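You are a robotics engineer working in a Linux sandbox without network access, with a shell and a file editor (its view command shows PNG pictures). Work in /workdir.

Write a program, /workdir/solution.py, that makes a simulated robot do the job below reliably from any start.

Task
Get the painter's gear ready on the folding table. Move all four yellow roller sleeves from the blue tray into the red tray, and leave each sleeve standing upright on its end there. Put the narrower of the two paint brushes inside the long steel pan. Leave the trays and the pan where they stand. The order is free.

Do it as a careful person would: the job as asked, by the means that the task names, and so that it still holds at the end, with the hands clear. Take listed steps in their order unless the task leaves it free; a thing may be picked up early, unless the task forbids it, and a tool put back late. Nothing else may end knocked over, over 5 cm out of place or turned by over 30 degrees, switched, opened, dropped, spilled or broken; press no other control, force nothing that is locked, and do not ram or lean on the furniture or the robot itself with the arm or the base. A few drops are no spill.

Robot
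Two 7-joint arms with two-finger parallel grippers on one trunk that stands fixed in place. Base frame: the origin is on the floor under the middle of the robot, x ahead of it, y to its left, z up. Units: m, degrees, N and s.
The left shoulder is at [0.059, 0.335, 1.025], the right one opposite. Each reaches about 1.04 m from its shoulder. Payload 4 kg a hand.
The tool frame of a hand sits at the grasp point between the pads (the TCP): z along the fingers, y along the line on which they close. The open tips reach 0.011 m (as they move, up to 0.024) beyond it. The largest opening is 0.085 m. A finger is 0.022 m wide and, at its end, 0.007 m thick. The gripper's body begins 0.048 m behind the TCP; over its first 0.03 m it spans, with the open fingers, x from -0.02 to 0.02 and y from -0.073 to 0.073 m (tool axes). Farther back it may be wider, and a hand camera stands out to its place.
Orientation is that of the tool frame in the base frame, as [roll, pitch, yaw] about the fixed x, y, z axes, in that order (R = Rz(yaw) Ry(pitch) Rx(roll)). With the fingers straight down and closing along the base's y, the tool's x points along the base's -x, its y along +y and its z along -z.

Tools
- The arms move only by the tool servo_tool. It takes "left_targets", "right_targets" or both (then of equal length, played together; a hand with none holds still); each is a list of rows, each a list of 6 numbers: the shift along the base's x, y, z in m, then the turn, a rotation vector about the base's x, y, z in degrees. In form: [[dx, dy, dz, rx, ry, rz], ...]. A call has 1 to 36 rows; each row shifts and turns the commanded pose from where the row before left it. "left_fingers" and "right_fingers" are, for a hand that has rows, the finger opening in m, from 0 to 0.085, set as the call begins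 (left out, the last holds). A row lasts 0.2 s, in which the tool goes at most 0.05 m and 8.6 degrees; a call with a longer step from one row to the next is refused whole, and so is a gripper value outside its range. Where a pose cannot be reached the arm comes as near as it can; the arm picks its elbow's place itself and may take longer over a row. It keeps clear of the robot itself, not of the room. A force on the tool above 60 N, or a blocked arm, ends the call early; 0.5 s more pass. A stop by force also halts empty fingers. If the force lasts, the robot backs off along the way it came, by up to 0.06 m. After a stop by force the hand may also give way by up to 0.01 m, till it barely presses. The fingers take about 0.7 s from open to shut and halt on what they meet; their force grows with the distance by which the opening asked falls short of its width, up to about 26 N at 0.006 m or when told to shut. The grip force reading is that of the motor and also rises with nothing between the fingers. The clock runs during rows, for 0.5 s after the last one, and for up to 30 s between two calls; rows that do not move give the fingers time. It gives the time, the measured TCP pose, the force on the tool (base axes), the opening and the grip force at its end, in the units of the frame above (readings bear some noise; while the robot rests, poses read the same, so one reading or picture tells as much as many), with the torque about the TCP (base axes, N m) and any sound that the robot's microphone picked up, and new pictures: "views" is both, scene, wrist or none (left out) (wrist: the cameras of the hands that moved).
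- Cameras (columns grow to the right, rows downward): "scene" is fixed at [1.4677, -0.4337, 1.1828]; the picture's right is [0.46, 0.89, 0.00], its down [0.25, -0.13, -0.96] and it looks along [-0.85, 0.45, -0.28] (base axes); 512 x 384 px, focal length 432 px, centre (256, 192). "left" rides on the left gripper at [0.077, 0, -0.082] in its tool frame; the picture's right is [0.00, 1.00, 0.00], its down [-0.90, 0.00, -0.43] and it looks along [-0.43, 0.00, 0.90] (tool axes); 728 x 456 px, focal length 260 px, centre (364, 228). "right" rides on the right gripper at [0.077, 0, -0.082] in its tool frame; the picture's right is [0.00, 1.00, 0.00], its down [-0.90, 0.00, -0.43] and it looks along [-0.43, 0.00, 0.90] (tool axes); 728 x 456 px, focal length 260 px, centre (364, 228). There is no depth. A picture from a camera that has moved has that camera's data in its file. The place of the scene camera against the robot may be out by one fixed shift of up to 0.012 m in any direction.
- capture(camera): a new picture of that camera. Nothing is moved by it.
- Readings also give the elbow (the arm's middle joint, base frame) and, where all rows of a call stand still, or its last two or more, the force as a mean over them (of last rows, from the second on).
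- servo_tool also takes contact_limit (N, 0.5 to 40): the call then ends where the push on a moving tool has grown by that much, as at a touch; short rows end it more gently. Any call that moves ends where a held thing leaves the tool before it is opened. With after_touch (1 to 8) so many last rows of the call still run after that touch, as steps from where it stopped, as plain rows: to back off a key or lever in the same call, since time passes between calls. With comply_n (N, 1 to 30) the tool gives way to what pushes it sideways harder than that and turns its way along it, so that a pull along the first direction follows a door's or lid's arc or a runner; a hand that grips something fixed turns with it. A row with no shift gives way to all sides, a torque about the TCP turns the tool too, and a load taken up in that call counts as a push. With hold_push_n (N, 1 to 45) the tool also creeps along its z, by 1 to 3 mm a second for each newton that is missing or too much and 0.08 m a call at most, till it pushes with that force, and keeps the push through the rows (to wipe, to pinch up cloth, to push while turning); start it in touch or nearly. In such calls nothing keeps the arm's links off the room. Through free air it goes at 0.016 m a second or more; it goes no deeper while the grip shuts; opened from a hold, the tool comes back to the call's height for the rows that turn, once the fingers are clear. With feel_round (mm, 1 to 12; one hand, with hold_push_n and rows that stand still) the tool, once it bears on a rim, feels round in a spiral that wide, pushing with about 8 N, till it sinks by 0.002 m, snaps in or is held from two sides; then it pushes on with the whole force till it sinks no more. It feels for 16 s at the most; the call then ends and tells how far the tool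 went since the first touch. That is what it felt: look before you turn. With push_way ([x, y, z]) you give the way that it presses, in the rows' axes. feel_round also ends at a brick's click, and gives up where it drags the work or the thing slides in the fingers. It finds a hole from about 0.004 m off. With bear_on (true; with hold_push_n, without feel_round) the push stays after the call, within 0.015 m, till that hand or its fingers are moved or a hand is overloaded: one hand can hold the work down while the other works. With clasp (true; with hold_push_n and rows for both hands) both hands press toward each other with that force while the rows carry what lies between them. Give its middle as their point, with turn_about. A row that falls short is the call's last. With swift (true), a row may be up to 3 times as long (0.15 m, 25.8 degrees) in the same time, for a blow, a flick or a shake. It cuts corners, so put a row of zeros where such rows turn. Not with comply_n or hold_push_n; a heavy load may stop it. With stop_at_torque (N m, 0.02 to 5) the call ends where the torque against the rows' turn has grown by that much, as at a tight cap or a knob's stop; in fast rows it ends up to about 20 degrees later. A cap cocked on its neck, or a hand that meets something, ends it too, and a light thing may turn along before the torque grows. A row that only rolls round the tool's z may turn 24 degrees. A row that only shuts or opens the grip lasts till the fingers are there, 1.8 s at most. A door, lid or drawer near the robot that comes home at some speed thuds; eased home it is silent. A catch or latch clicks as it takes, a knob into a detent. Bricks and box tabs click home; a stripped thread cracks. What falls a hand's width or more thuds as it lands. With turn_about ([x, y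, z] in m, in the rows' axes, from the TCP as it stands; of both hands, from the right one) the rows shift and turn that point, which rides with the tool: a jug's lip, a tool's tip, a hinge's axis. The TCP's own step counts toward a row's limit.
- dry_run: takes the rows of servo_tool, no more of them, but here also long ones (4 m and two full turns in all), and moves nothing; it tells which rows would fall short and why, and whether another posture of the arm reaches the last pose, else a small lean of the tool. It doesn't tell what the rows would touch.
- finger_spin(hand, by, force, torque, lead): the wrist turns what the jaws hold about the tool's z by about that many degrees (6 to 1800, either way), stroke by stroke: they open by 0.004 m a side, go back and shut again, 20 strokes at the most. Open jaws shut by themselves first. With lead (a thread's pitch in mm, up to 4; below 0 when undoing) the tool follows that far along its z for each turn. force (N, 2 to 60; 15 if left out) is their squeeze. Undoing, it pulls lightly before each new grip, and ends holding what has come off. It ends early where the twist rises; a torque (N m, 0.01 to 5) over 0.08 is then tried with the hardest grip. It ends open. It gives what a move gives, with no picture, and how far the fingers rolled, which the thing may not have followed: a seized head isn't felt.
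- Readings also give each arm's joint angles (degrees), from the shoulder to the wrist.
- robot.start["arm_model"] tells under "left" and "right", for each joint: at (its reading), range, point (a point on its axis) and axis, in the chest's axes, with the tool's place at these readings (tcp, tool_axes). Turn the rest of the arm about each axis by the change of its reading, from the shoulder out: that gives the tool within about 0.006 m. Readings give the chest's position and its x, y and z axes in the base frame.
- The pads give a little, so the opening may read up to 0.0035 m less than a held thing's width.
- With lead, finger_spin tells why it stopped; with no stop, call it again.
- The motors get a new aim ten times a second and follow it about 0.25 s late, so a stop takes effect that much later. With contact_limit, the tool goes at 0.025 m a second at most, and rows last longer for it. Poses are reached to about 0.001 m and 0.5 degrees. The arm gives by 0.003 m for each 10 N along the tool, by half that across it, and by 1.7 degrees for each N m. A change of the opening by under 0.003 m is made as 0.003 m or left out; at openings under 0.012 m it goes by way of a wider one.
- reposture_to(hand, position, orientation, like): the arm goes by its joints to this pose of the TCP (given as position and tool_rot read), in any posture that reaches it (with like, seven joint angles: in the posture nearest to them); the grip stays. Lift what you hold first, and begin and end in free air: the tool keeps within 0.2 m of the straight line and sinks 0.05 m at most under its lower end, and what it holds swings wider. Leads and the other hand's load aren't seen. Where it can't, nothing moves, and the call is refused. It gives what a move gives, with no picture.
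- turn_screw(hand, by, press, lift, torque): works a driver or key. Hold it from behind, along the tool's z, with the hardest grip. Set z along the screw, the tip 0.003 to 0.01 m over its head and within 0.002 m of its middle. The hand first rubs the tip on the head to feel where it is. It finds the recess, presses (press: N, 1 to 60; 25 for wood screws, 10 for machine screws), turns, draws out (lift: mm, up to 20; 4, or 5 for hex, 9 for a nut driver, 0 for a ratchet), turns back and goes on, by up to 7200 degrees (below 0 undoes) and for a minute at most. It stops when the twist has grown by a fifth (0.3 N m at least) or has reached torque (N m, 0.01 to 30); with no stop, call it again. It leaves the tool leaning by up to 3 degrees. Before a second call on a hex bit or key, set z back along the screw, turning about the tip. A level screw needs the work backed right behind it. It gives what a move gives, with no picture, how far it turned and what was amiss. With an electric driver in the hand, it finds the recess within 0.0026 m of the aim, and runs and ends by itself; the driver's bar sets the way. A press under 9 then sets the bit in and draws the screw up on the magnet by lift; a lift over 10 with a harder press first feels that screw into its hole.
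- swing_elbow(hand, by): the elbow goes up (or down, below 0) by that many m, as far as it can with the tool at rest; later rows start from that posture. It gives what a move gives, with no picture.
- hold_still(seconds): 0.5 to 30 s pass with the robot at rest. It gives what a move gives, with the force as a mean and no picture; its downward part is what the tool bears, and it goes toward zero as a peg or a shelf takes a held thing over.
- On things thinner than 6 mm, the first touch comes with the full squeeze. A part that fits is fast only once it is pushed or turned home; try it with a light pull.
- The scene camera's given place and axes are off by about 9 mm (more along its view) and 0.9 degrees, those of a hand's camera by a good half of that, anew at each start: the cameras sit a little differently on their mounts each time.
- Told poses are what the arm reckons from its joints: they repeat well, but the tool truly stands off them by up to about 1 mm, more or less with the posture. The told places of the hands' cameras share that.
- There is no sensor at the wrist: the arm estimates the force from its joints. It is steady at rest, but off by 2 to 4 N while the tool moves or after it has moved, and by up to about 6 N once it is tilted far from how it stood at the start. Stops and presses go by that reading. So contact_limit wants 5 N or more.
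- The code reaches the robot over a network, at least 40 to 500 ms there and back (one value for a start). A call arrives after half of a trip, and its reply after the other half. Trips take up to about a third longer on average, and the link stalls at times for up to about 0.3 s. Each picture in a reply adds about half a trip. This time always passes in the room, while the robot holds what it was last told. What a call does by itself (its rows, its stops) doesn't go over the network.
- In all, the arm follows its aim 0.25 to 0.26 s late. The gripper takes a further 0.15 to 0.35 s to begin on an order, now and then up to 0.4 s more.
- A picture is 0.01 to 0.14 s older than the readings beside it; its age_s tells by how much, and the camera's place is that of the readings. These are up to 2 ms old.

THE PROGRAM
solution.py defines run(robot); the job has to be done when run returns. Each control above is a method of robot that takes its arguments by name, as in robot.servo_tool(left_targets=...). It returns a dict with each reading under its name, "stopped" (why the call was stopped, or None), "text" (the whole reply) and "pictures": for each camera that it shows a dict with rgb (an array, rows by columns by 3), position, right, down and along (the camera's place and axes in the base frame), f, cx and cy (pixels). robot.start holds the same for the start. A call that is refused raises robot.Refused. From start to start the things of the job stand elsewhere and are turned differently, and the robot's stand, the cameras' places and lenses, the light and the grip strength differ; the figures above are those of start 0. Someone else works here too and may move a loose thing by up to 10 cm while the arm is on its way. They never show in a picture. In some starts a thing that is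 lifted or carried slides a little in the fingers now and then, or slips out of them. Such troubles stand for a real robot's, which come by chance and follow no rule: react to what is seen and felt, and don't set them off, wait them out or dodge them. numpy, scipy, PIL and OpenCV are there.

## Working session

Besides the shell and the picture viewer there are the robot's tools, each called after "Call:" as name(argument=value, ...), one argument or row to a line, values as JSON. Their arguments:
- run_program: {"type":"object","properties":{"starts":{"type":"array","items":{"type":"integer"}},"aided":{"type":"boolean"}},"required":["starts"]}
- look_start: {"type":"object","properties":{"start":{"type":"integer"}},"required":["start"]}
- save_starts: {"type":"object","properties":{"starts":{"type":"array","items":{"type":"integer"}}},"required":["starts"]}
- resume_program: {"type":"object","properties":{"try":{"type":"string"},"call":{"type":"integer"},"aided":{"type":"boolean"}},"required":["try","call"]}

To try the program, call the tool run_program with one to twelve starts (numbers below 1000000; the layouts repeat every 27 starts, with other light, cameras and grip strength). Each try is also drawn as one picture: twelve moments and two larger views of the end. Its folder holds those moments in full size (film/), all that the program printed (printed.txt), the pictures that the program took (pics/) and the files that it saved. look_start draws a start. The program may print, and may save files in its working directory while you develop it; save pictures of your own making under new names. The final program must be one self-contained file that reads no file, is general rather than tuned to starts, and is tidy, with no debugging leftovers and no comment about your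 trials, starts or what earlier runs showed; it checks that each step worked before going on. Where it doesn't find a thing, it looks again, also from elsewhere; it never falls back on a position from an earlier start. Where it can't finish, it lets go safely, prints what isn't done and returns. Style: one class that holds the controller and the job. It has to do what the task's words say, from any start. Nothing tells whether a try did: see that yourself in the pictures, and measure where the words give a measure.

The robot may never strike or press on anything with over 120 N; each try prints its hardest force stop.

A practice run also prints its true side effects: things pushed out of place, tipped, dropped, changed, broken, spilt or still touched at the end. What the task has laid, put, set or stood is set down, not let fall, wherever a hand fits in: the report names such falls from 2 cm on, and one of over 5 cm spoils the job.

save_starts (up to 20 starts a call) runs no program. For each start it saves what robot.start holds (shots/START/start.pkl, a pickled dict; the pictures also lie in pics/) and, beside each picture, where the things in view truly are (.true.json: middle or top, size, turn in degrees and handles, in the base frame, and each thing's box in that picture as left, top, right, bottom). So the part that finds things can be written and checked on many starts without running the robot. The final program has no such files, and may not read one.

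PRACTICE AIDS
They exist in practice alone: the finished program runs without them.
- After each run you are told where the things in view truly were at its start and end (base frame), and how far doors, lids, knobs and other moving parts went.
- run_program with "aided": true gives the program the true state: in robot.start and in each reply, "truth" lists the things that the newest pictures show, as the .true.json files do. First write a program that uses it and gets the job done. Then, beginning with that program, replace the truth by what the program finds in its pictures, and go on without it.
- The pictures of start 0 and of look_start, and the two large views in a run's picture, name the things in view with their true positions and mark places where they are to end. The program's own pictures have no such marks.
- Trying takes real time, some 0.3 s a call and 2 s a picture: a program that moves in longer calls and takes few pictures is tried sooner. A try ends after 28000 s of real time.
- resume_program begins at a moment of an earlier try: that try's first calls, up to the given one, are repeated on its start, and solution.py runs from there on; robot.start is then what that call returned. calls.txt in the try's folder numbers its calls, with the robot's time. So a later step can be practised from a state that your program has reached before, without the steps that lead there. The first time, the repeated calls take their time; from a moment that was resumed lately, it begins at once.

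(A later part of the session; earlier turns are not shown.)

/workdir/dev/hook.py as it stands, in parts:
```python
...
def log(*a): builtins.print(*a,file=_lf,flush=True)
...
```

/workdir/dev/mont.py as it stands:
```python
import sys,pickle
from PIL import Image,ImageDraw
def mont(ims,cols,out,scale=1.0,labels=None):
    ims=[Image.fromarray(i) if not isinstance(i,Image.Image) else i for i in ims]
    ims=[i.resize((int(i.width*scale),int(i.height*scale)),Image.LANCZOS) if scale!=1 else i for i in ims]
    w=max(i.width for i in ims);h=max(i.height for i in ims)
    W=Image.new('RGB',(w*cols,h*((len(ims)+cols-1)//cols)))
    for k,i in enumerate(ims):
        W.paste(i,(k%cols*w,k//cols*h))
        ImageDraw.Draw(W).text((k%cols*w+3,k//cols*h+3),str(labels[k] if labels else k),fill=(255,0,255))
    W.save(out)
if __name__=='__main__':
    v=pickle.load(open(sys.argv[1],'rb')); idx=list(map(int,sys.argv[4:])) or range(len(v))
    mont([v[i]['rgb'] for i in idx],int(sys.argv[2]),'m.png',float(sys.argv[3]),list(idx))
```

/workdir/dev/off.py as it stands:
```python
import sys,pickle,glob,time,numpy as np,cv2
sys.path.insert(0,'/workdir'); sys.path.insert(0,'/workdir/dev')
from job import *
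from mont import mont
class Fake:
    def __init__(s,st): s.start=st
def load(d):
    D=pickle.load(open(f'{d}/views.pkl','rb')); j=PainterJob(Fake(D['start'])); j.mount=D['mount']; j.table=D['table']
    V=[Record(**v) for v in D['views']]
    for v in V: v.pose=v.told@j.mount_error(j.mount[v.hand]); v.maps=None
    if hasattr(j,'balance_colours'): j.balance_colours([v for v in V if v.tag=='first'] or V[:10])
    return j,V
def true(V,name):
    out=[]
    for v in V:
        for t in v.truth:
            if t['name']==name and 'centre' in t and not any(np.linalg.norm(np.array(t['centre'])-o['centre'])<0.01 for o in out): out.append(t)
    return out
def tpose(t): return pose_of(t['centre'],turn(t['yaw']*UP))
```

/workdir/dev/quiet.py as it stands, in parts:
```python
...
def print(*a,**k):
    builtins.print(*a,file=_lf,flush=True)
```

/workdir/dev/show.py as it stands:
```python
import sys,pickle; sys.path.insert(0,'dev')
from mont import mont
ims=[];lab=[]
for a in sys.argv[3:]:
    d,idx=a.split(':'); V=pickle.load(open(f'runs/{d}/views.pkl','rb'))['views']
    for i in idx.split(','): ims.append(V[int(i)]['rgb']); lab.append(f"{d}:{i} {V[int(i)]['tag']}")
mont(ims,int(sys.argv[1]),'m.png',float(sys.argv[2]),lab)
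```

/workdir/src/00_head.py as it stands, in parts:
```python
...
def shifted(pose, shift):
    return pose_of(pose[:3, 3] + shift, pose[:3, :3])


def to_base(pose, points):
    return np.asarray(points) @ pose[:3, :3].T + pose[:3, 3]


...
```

```bash
cd /workdir; python3 dev/col.py; nproc; cat dev/collect.py
```

```text
runs/007_start12 {'left': [1.03, 1.01, 0.96], 'right': [0.92, 1.03, 1.04]}
2
def run(robot):
    j=Dev(robot); rng=np.random.default_rng(int(robot.start['left_position'][0]*1e4))
    try:
        j.tag='first'; V=j.first_views(); t=time.process_time(); log(j.calibrate(V),j.table,j.mount,time.process_time()-t)
        park=lambda h: pose_of((0.40,HANDS[h]*0.5,1.12),attitude(0,15))
        P=lambda x,y,z,tw,ti: pose_of((x,y,z),attitude(tw,ti))
        j.move('right',park('right')); j.tag='mid'; j.move('left',P(0.6,0.02,1.11,-25,30)); j.snap('left')
        j.move('left',P(0.74,0.15,1.08,-10,38)); j.snap('left'); br=j.true('sash brush')[0]; pan=np.array(j.true('mud pan')[0]['centre'])
        j.move('left',park('left')); h='right'
        j.move(h,P(0.6,-0.02,1.11,25,30)); j.snap(h)
        sl=sorted([np.array(t['centre']) for t in j.true('roller sleeve')],key=lambda c:(round(c[1],2),c[0]))
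        red=np.mean(sl,0)-[0,0.28,0]
        for k,c in enumerate(sl[:2]):
            j.tag='above'; j.move(h,P(c[0],c[1],1.03,0,28),fingers=0.085); j.snap(h)
            j.tag='at'; j.move(h,P(c[0],c[1],0.947,0,28),step=0.025); j.snap(h)
            j.set_fingers(h,0.034); j.set_fingers(h,0.034)
            j.move(h,P(c[0],c[1],1.03,0,28),step=0.02)
            if k==0:
                j.tag='carried'; j.move(h,P(c[0],red[1]-0.064,1.03,0,28),step=0.025); j.snap(h)
                j.move(h,P(c[0],red[1]-0.064,0.967,0,28),step=0.02); j.feel(h,P(c[0],red[1]-0.064,0.94,0,28))
                j.set_fingers(h,0.066); j.set_fingers(h,0.085,2); j.move(h,P(c[0],red[1]-0.064,1.04,0,28),step=0.025)
            else:
                y=c[1]-rng.uniform(0.03,0.25)
                j.move(h,P(c[0],y+0.03,1.03,0,28),step=0.025)
                j.move(h,P(c[0],y-0.05,1.03,0,28),step=0.025,fingers=0.085)
                j.move(h,shifted(j.aim[h],0.07*UP))
        j.tag='fallen'
        for x,y,tw,ti in ((0.55,-0.3,0,25),(0.72,-0.3,0,30),(0.72,-0.05,10,33),(0.55,-0.05,10,25)):
            j.move(h,P(x,y,1.08,tw,ti)); j.snap(h)
        j.move(h,park(h)); h='left'
        j.tag='brush'; j.move(h,P(0.76,0.25,1.05,-10,35)); j.snap(h); br=j.true('sash brush')[0]
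        c=np.array(br['centre']); a=np.radians(br['yaw']); u=np.array([np.cos(a),np.sin(a),0]); g=c-0.05*u
        for tilt in range(0,70,2):
            R=attitude(br['yaw']-180,tilt)
            if np.linalg.norm(g+[0,0,0.05]-0.33*R[:,2]-j.shoulder[h])<0.71: break
        g[2]=0.7415+0.011*np.sin(np.radians(tilt)); G=pose_of(g-0.0245*R[:,2],R)
        j.move(h,shifted(G,-0.1*R[:,2]),fingers=0.045); j.snap(h)
        j.move(h,shifted(G,-0.015*R[:,2]),step=0.02); j.snap(h); j.feel(h,shifted(G,-0.004*UP)); j.move(h,G); j.set_fingers(h,0)
        j.tag='held'; j.move(h,shifted(G,[-0.04,0.02,0.11]),step=0.02); j.snap(h)
        q=P(pan[0],pan[1]-0.03,0.88,-90,tilt); j.move(h,q,step=0.025); j.snap(h)
        j.move(h,P(pan[0]+rng.choice([0,0.04,0.06,0.12]),pan[1]+rng.uniform(-0.08,0.05),0.88,-90+rng.uniform(0,50),tilt),step=0.025); j.set_fingers(h,0.06)
        j.tag='dropped'
        for x,y,tw,ti in ((-0.05,0,0,25),(0.1,0.08,0,30),(0.1,-0.08,0,30)):
            j.move(h,P(pan[0]+x,pan[1]+y,1.03,tw,ti),fingers=0.085); j.snap(h)
        log(j.reachable(h,[shifted(j.aim[h],0.02*UP)]))
        j.move(h,P(0.7,pan[1]+0.1,1.25,0,0)); log(j.state['text']); j.move(h,shifted(j.aim[h],[-0.15,0,0])); log(j.state['text'][:200])
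    finally: j.save()
  File "/workdir/dev/col.py", line 16, in <module>
    'oak':to_base(tpose(true(F,'oak tread sample')[0]),[[x,y,0.01] for x in(-0.1,-0.05,0,0.05,0.1) for y in(-0.04,0,0.04)]),
                        ~~~~~~~~~~~~~~~~~~~~~~~~~~^^^
IndexError: list index out of range
```

View /workdir/m.png

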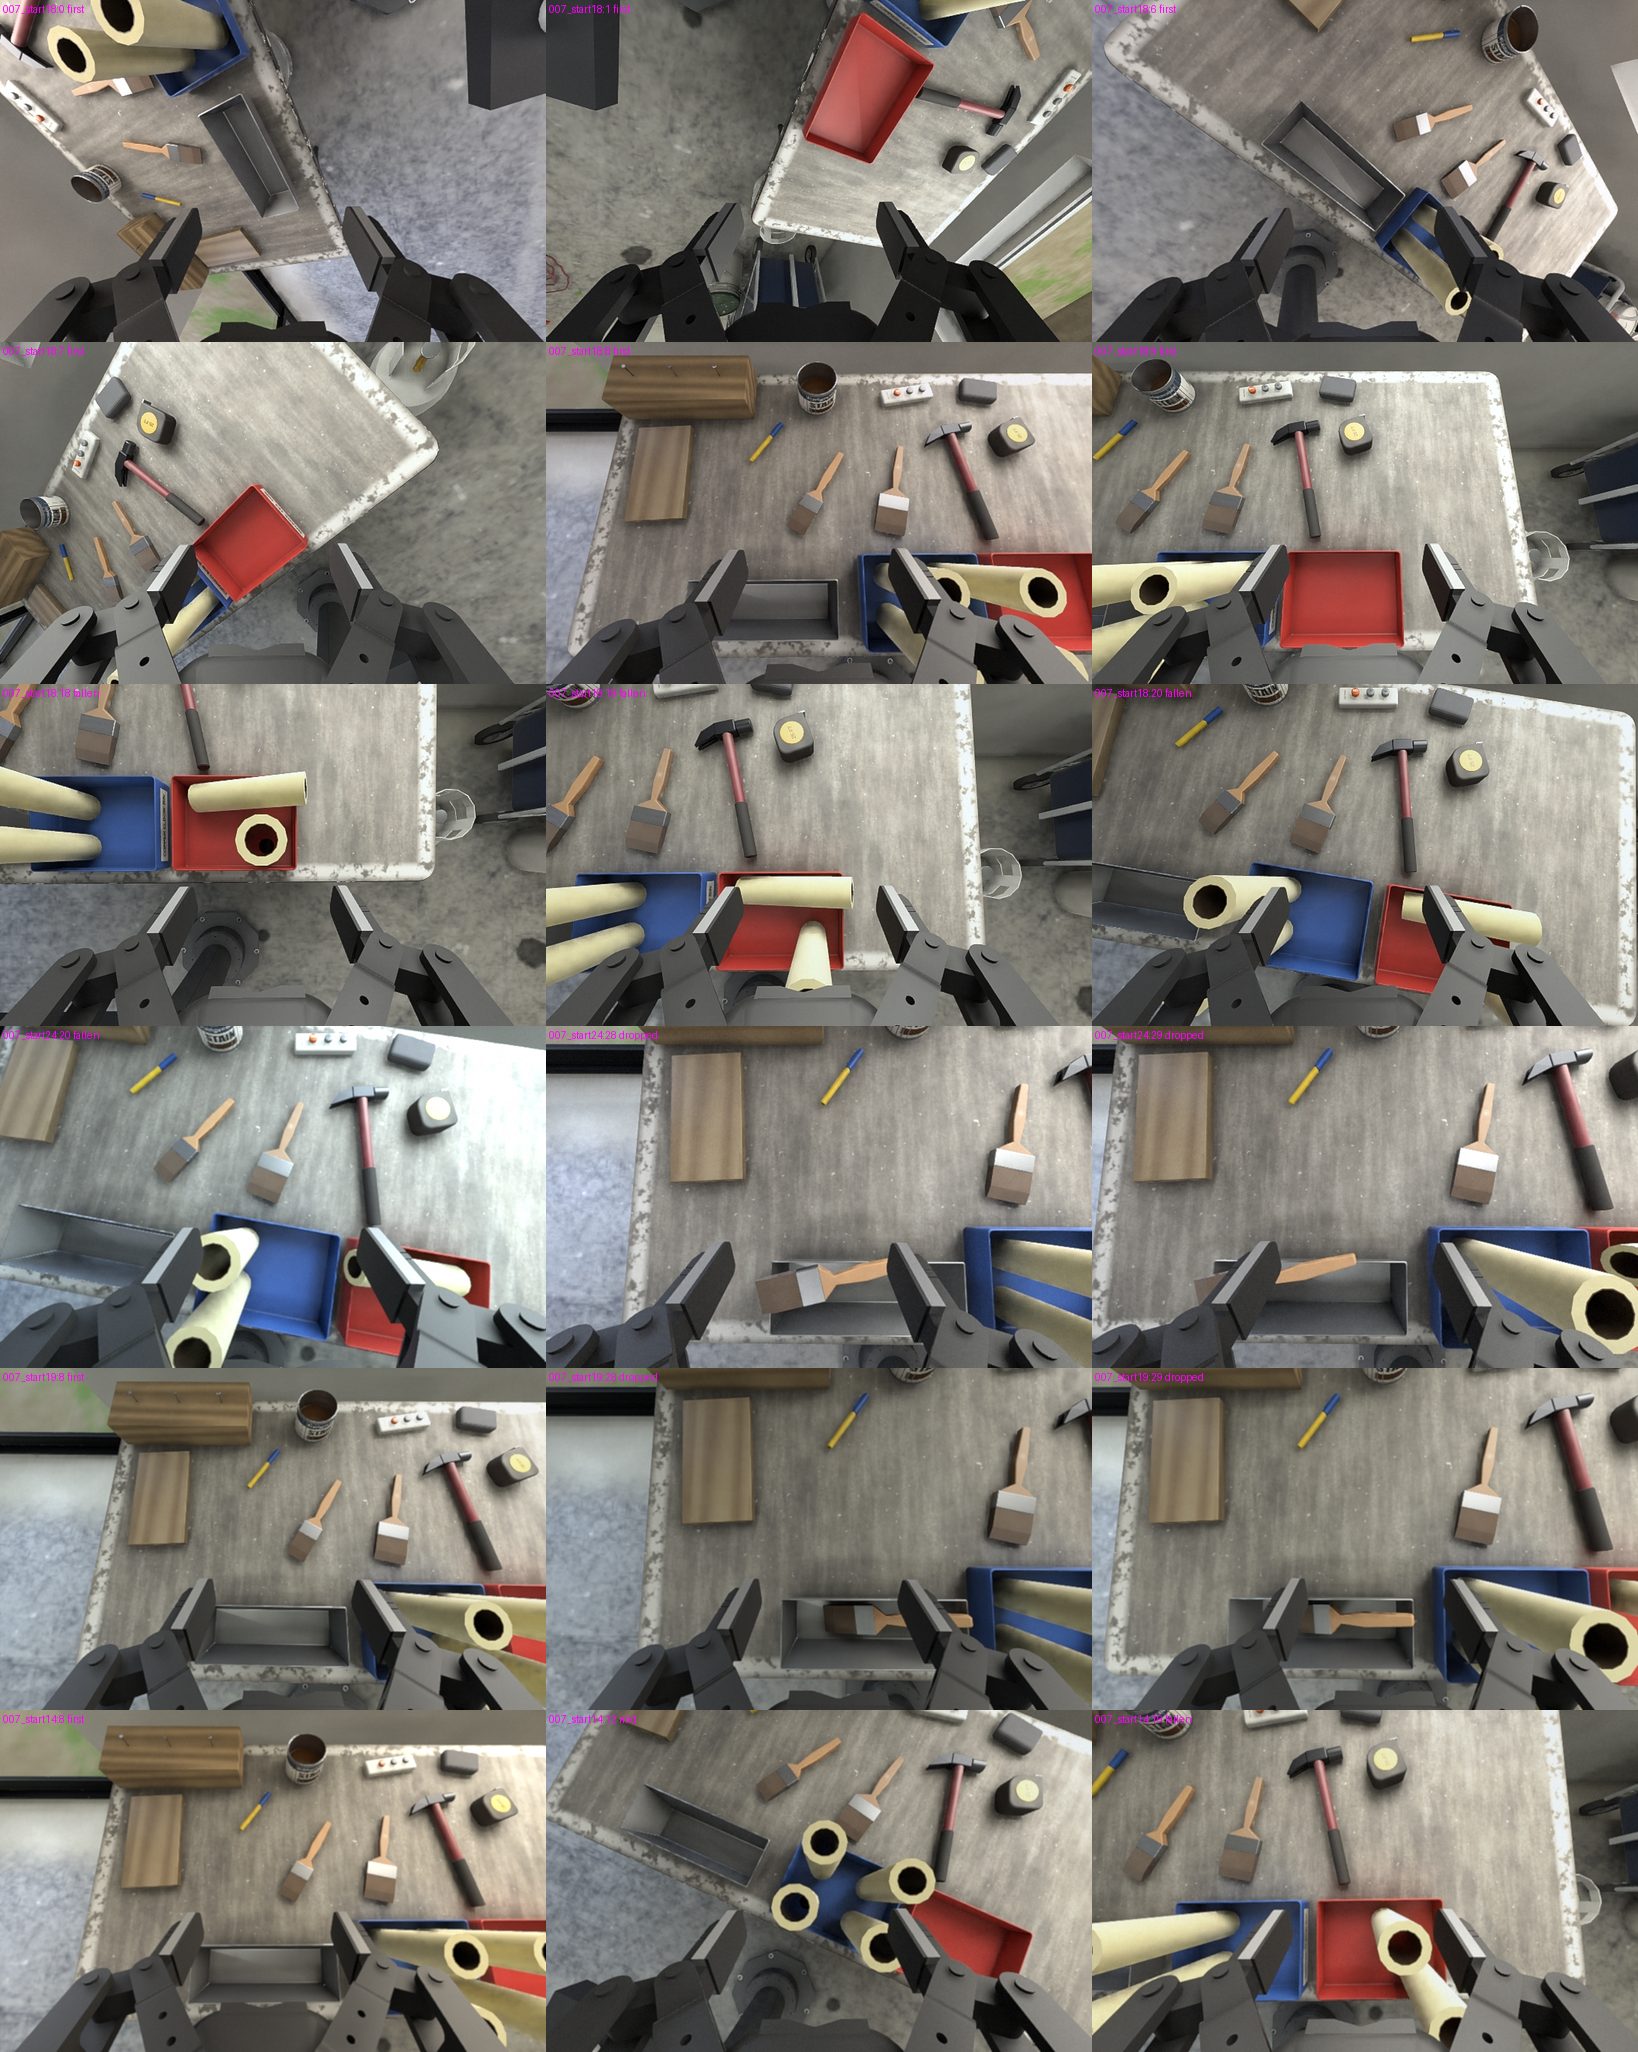

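```bash
cd /workdir; python3 - <<'E'
import pickle
D=pickle.load(open('runs/007_start12/views.pkl','rb'))
for t in D['views'][8]['truth']: print(t)
E
```

```text
{'name': 'roller sleeve', 'centre': [0.645, -0.16, 0.859], 'size': [0.058, 0.055, 0.23], 'yaw': 0.0, 'tilt': 0, 'foot_top_z': [0.744, 0.974]}
{'name': 'brass tee bin', 'top': [0.69, -0.38, 0.744], 'size': [0.174, 0.234], 'yaw': 0.0}
{'name': 'roller sleeve', 'centre': [0.645, -0.04, 0.859], 'size': [0.058, 0.055, 0.23], 'yaw': 0.0, 'tilt': 0, 'foot_top_z': [0.744, 0.974]}
{'name': 'roller sleeve', 'centre': [0.735, -0.16, 0.859], 'size': [0.058, 0.055, 0.23], 'yaw': 0.0, 'tilt': 0, 'foot_top_z': [0.744, 0.974]}
{'name': 'roller sleeve', 'centre': [0.735, -0.04, 0.859], 'size': [0.058, 0.055, 0.23], 'yaw': 0.0, 'tilt': 0, 'foot_top_z': [0.744, 0.974]}
{'name': 'sash brush', 'centre': [0.948, 0.115, 0.748], 'size': [0.242, 0.052, 0.016], 'yaw': 150.0, 'tilt': 0, 'foot_top_z': [0.739, 0.757]}
{'name': 'mud pan', 'centre': [0.68, 0.23, 0.78], 'size': [0.3, 0.11, 0.08], 'yaw': 90.0, 'tilt': 0, 'foot_top_z': [0.74, 0.82]}
{'name': 'brass tee bin', 'centre': [0.69, -0.38, 0.77], 'size': [0.19, 0.25, 0.06], 'yaw': 0.0, 'tilt': 0, 'foot_top_z': [0.74, 0.8]}
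{'name': 'copper elbow bin', 'centre': [0.69, -0.1, 0.77], 'size': [0.19, 0.25, 0.06], 'yaw': 0.0, 'tilt': 0, 'foot_top_z': [0.74, 0.8]}
```

```bash
cd /workdir; python3 - <<'E'
s=open('dev/col.py').read()
s=s.replace("""to_base(tpose(true(F,'oak tread sample')[0]),""","""to_base(shifted(tpose(true(F,'mud pan')[0]),[0.32,0.30,-0.03]),""")
s=s.replace("[[x,y,0.01] for x in(-0.1,-0.05,0,0.05,0.1) for y in(-0.04,0,0.04)]","[[y,x,0.01] for x in(-0.08,-0.04,0,0.04,0.08) for y in(-0.03,0,0.03)]")
open('dev/col.py','w').write(s)
E
python3 dev/col.py
```

```text
runs/007_start12 {'left': [1.03, 1.01, 0.96], 'right': [0.92, 1.03, 1.04]}
runs/007_start14 {'left': [1.08, 1.02, 0.9], 'right': [1.05, 1.02, 0.93]}
runs/007_start17 {'left': [1.03, 1.01, 0.96], 'right': [1.03, 1.01, 0.96]}
runs/007_start18 {'left': [1.06, 1.0, 0.94], 'right': [1.03, 1.02, 0.95]}
runs/007_start19 {'left': [1.04, 1.02, 0.94], 'right': [1.14, 0.99, 0.86]}
runs/007_start24 {'left': [1.03, 1.01, 0.96], 'right': [0.97, 1.02, 1.01]}
runs/007_start5 {'left': [1.04, 1.01, 0.95], 'right': [1.05, 1.01, 0.93]}
runs/007_start9 {'left': [1.06, 1.01, 0.93], 'right': [1.09, 1.0, 0.91]}
ring 1442 L [168.43 184.56 210.76 231.2  246.74] (r-g) [-0.01  0.    0.02  0.03  0.03] (g-b) [0.12 0.14 0.17 0.19 0.2 ]
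handle 320 L [163.58 173.89 195.44 227.11 244.47] (r-g) [0.04 0.07 0.13 0.21 0.22] (g-b) [0.04 0.05 0.11 0.19 0.21]
bristle 237 L [ 87.75  94.59 108.97 129.38 146.61] (r-g) [0.08 0.09 0.11 0.13 0.14] (g-b) [0.04 0.06 0.08 0.09 0.1 ]
oak 459 L [111.33 117.83 130.72 146.34 155.25] (r-g) [0.05 0.06 0.08 0.1  0.11] (g-b) [0.04 0.07 0.12 0.14 0.15]
table 400 L [127.29 135.96 154.76 177.79 195.06] (r-g) [-0.01 -0.    0.01  0.01  0.02] (g-b) [-0.01 -0.    0.01  0.02  0.02]
red 223 L [ 38.99  51.09  94.73 123.66 133.22] (r-g) [0.43 0.75 0.94 1.18 1.33] (g-b) [-0.01  0.    0.02  0.06  0.16]
```

View /workdir/m.png

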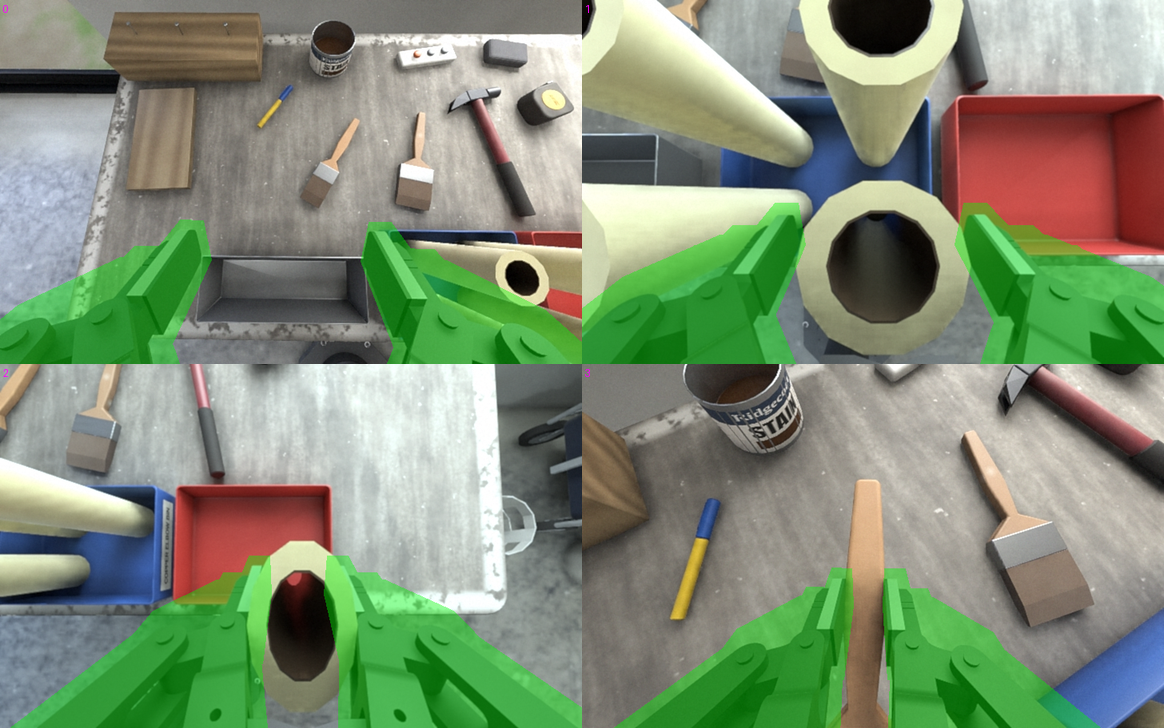

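```bash
cd /workdir
cat > dev/lay.py <<'E'
from off import *
def layers(j,v,G):
    r,g,b=cv2.split(cv2.GaussianBlur(np.float32(v.rgb/G),(0,0),1.0))
    s=(r+g+b)/3+20
    yellow=np.clip((g-b-1.5*abs(r-g))/s/0.09,0,1)
    red=np.clip((r-g)/s/0.3-0.8,0,1); blue=np.clip((b-r)/s/0.3-0.8,0,1)
    wood=np.clip(np.minimum(r-g,1.5*(g-b))/s/0.07-0.2,0,1)*(1-red)
    L=np.log(s); e=np.hypot(*np.gradient(L))
    col=cv2.dilate((np.max([r,g,b],0)-np.min([r,g,b],0))/s,np.ones((5,5)))
    steel=np.clip(e/0.05,0,1)*np.clip(2-col/0.08,0,1)
    return np.dstack([wood,yellow,blue]),np.dstack([np.maximum(red,steel),steel,steel])
ims=[]
for d,i in (('24',20),('24',22),('19',18),('14',8),('12',9),('9',23)):
    j,V=load('runs/007_start'+d); v=V[i]
    px=np.concatenate([w.rgb[:280:4,::4].reshape(-1,3) for w in V[:10] if w.hand==v.hand]).astype(float)
    ok=(px.max(1)<240)&(px.min(1)>50)&(px.max(1)<1.35*px.min(1)); G=np.median(px[ok]/px[ok].mean(1,keepdims=True),0)
    a,b=layers(j,v,G); ims+=[v.rgb,np.uint8(a*255),np.uint8(b*255)]
mont(ims,3,'m.png',0.65)
E
python3 dev/lay.py
```

```text
(no output)
```

View /workdir/m.png

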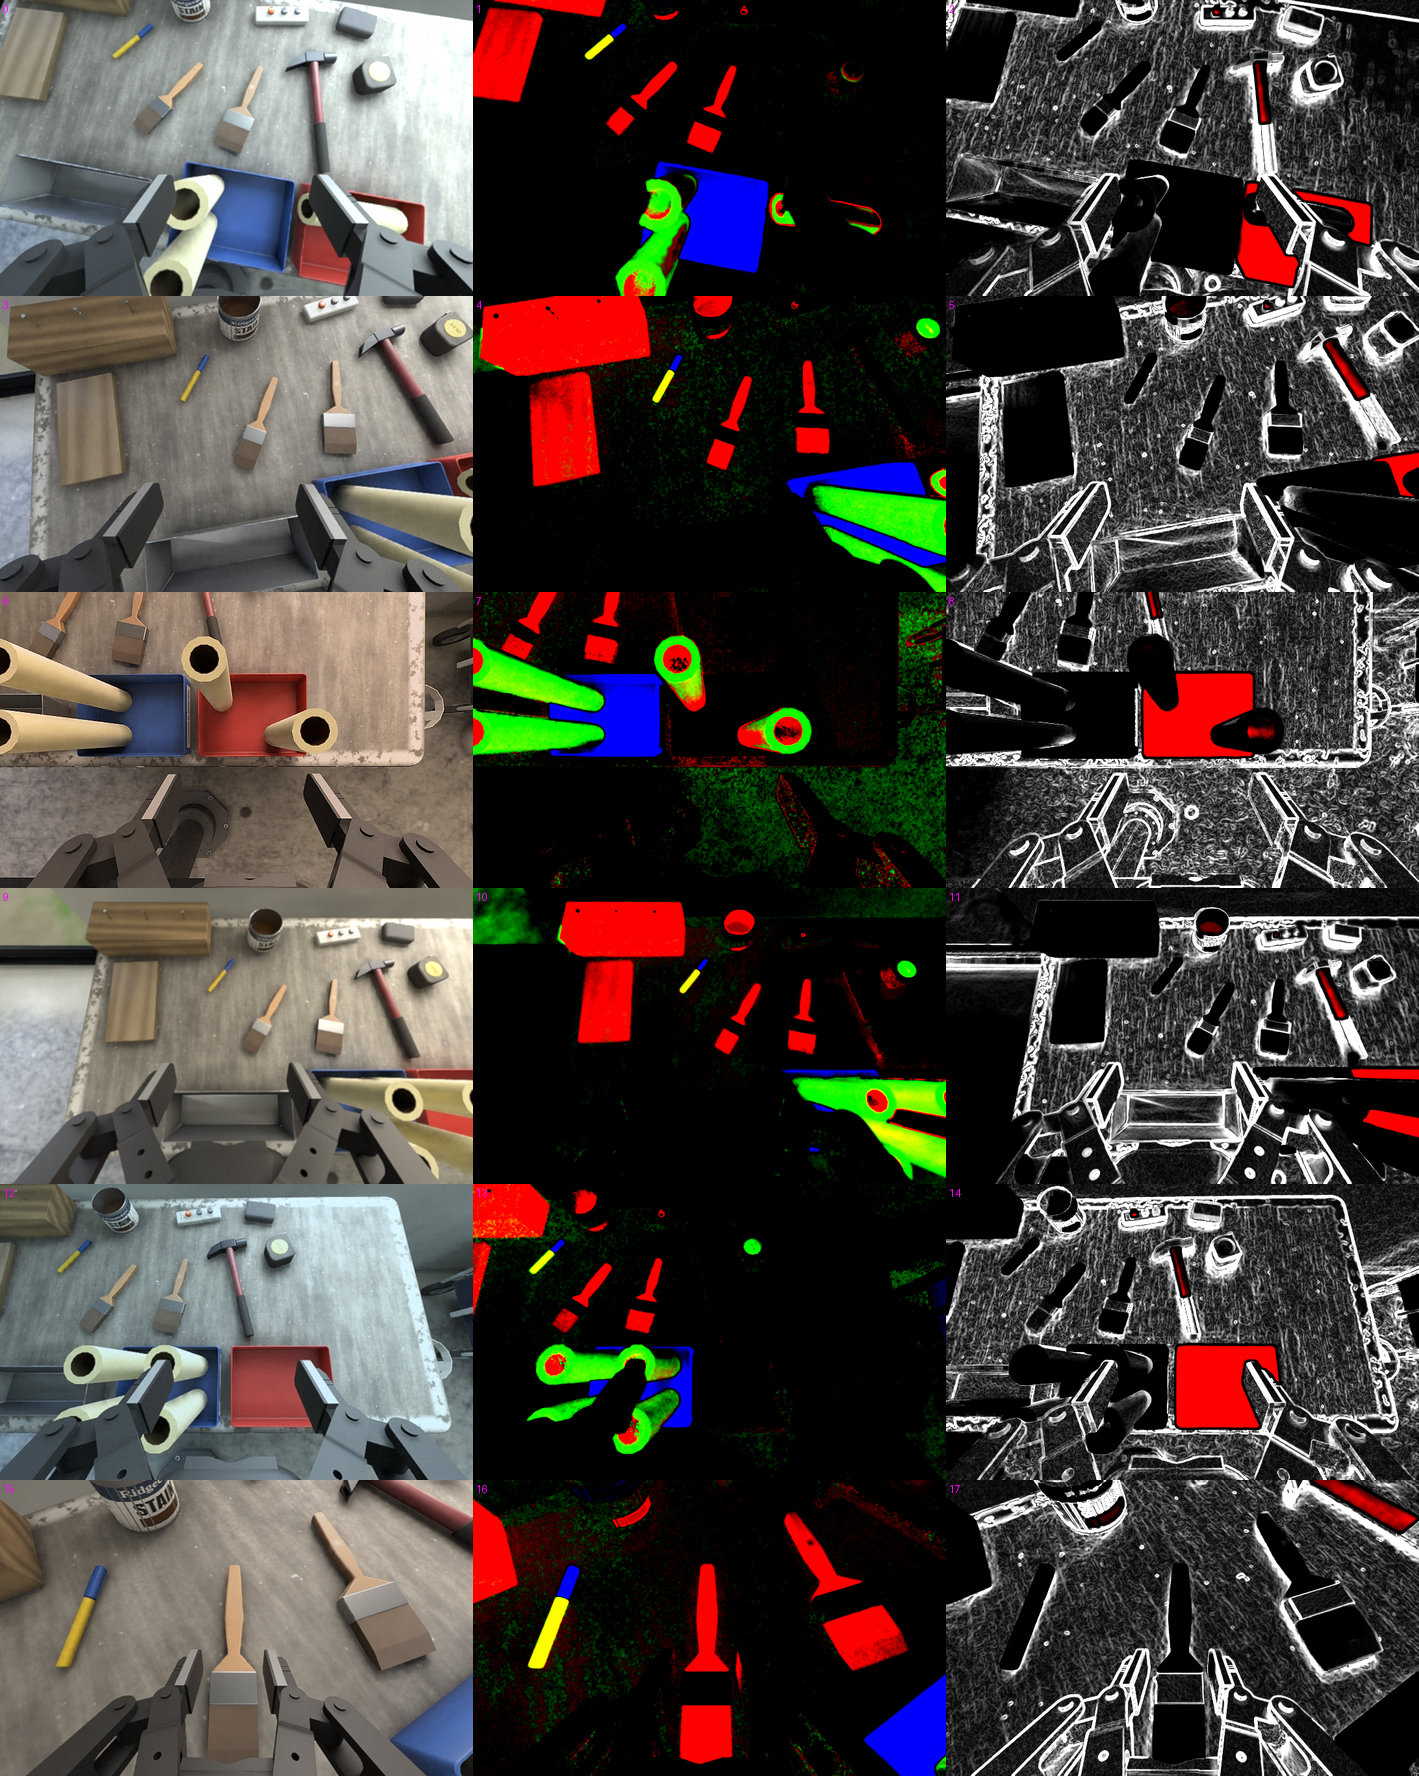

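```bash
cd /workdir; cat > dev/t1.py <<'E'
from off import *
j,V=load('runs/007_start24'); v=V[20]
for name,(x,y) in dict(sl1=(590,325),sl2=(610,335),sl3=(575,318),ring=(320,320),side=(315,290),side2=(330,280),table=(650,200),table2=(560,100),table3=(420,230),handle=(390,130),h2=(398,110)).items(): print(name,v.rgb[y-1:y+2,x-1:x+2].reshape(-1,3).mean(0).round())
print([ (round(float((w.rgb[:290].max(2)>=250).mean()),2), int(w.rgb[:290].mean())) for w in V])
for d in sorted(glob.glob('runs/007*')):
    j,V=load(d); print(d,[round(float((w.rgb[:290].max(2)>=250).mean()),2) for w in V])
E
python3 dev/t1.py; python3 dev/show.py 2 1.0 007_start24:18,20,21,13
```

```text
sl1 [255. 255. 255.]
sl2 [255. 254. 255.]
sl3 [254. 254. 254.]
ring [233. 241. 205.]
side [255. 255. 251.]
side2 [254. 253. 253.]
table [236. 246. 240.]
table2 [187. 198. 197.]
table3 [189. 200. 197.]
handle [235. 219. 194.]
h2 [235. 217. 190.]
[(0.01, 114), (0.02, 134), (0.0, 110), (0.07, 140), (0.02, 135), (0.1, 149), (0.01, 136), (0.09, 168), (0.03, 142), (0.09, 156), (0.08, 152), (0.11, 157), (0.02, 146), (0.06, 149), (0.08, 140), (0.06, 159), (0.06, 158), (0.08, 163), (0.03, 140), (0.1, 167), (0.12, 164), (0.06, 144), (0.0, 121), (0.0, 141), (0.0, 133), (0.0, 137), (0.01, 115), (0.0, 114), (0.0, 144), (0.01, 136)]
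runs/007_start12 [0.0, 0.0, 0.0, 0.03, 0.0, 0.02, 0.0, 0.04, 0.0, 0.03, 0.0, 0.0, 0.0, 0.01, 0.01, 0.03, 0.01, 0.06, 0.05, 0.01, 0.04, 0.01, 0.0, 0.0, 0.0, 0.0, 0.0, 0.0, 0.0, 0.0]
runs/007_start14 [0.01, 0.0, 0.0, 0.0, 0.01, 0.0, 0.0, 0.0, 0.03, 0.0, 0.0, 0.0, 0.0, 0.0, 0.0, 0.0, 0.0, 0.0, 0.0, 0.0, 0.01, 0.0, 0.0, 0.0, 0.0, 0.0, 0.0, 0.0, 0.0, 0.0]
runs/007_start17 [0.01, 0.02, 0.0, 0.04, 0.05, 0.03, 0.02, 0.0, 0.03, 0.0, 0.03, 0.04, 0.02, 0.0, 0.0, 0.01, 0.02, 0.04, 0.09, 0.0, 0.0, 0.0, 0.03, 0.0, 0.02, 0.01, 0.01, 0.01, 0.0, 0.0]
runs/007_start18 [0.01, 0.0, 0.0, 0.01, 0.02, 0.02, 0.01, 0.01, 0.0, 0.02, 0.01, 0.03, 0.02, 0.0, 0.0, 0.0, 0.01, 0.01, 0.01, 0.01, 0.0, 0.01, 0.07, 0.0, 0.0, 0.0, 0.02, 0.01, 0.0, 0.0]
runs/007_start19 [0.0, 0.0, 0.0, 0.0, 0.0, 0.0, 0.0, 0.0, 0.0, 0.0, 0.0, 0.0, 0.0, 0.0, 0.0, 0.01, 0.0, 0.0, 0.0, 0.0, 0.0, 0.0, 0.0, 0.0, 0.0, 0.0, 0.0, 0.0, 0.0, 0.0]
runs/007_start24 [0.01, 0.02, 0.0, 0.07, 0.02, 0.1, 0.01, 0.09, 0.03, 0.09, 0.08, 0.11, 0.02, 0.06, 0.08, 0.06, 0.06, 0.08, 0.03, 0.1, 0.12, 0.06, 0.0, 0.0, 0.0, 0.0, 0.01, 0.0, 0.0, 0.01]
runs/007_start5 [0.0, 0.01, 0.0, 0.01, 0.01, 0.01, 0.0, 0.01, 0.0, 0.0, 0.02, 0.01, 0.0, 0.0, 0.02, 0.0, 0.01, 0.0, 0.0, 0.01, 0.03, 0.01, 0.01, 0.0, 0.0, 0.0, 0.02, 0.01, 0.0, 0.0]
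runs/007_start9 [0.0, 0.0, 0.0, 0.03, 0.0, 0.06, 0.0, 0.04, 0.0, 0.0, 0.01, 0.0, 0.02, 0.02, 0.15, 0.04, 0.02, 0.05, 0.08, 0.02, 0.01, 0.0, 0.0, 0.0, 0.0, 0.0, 0.0, 0.0, 0.0, 0.0]
```

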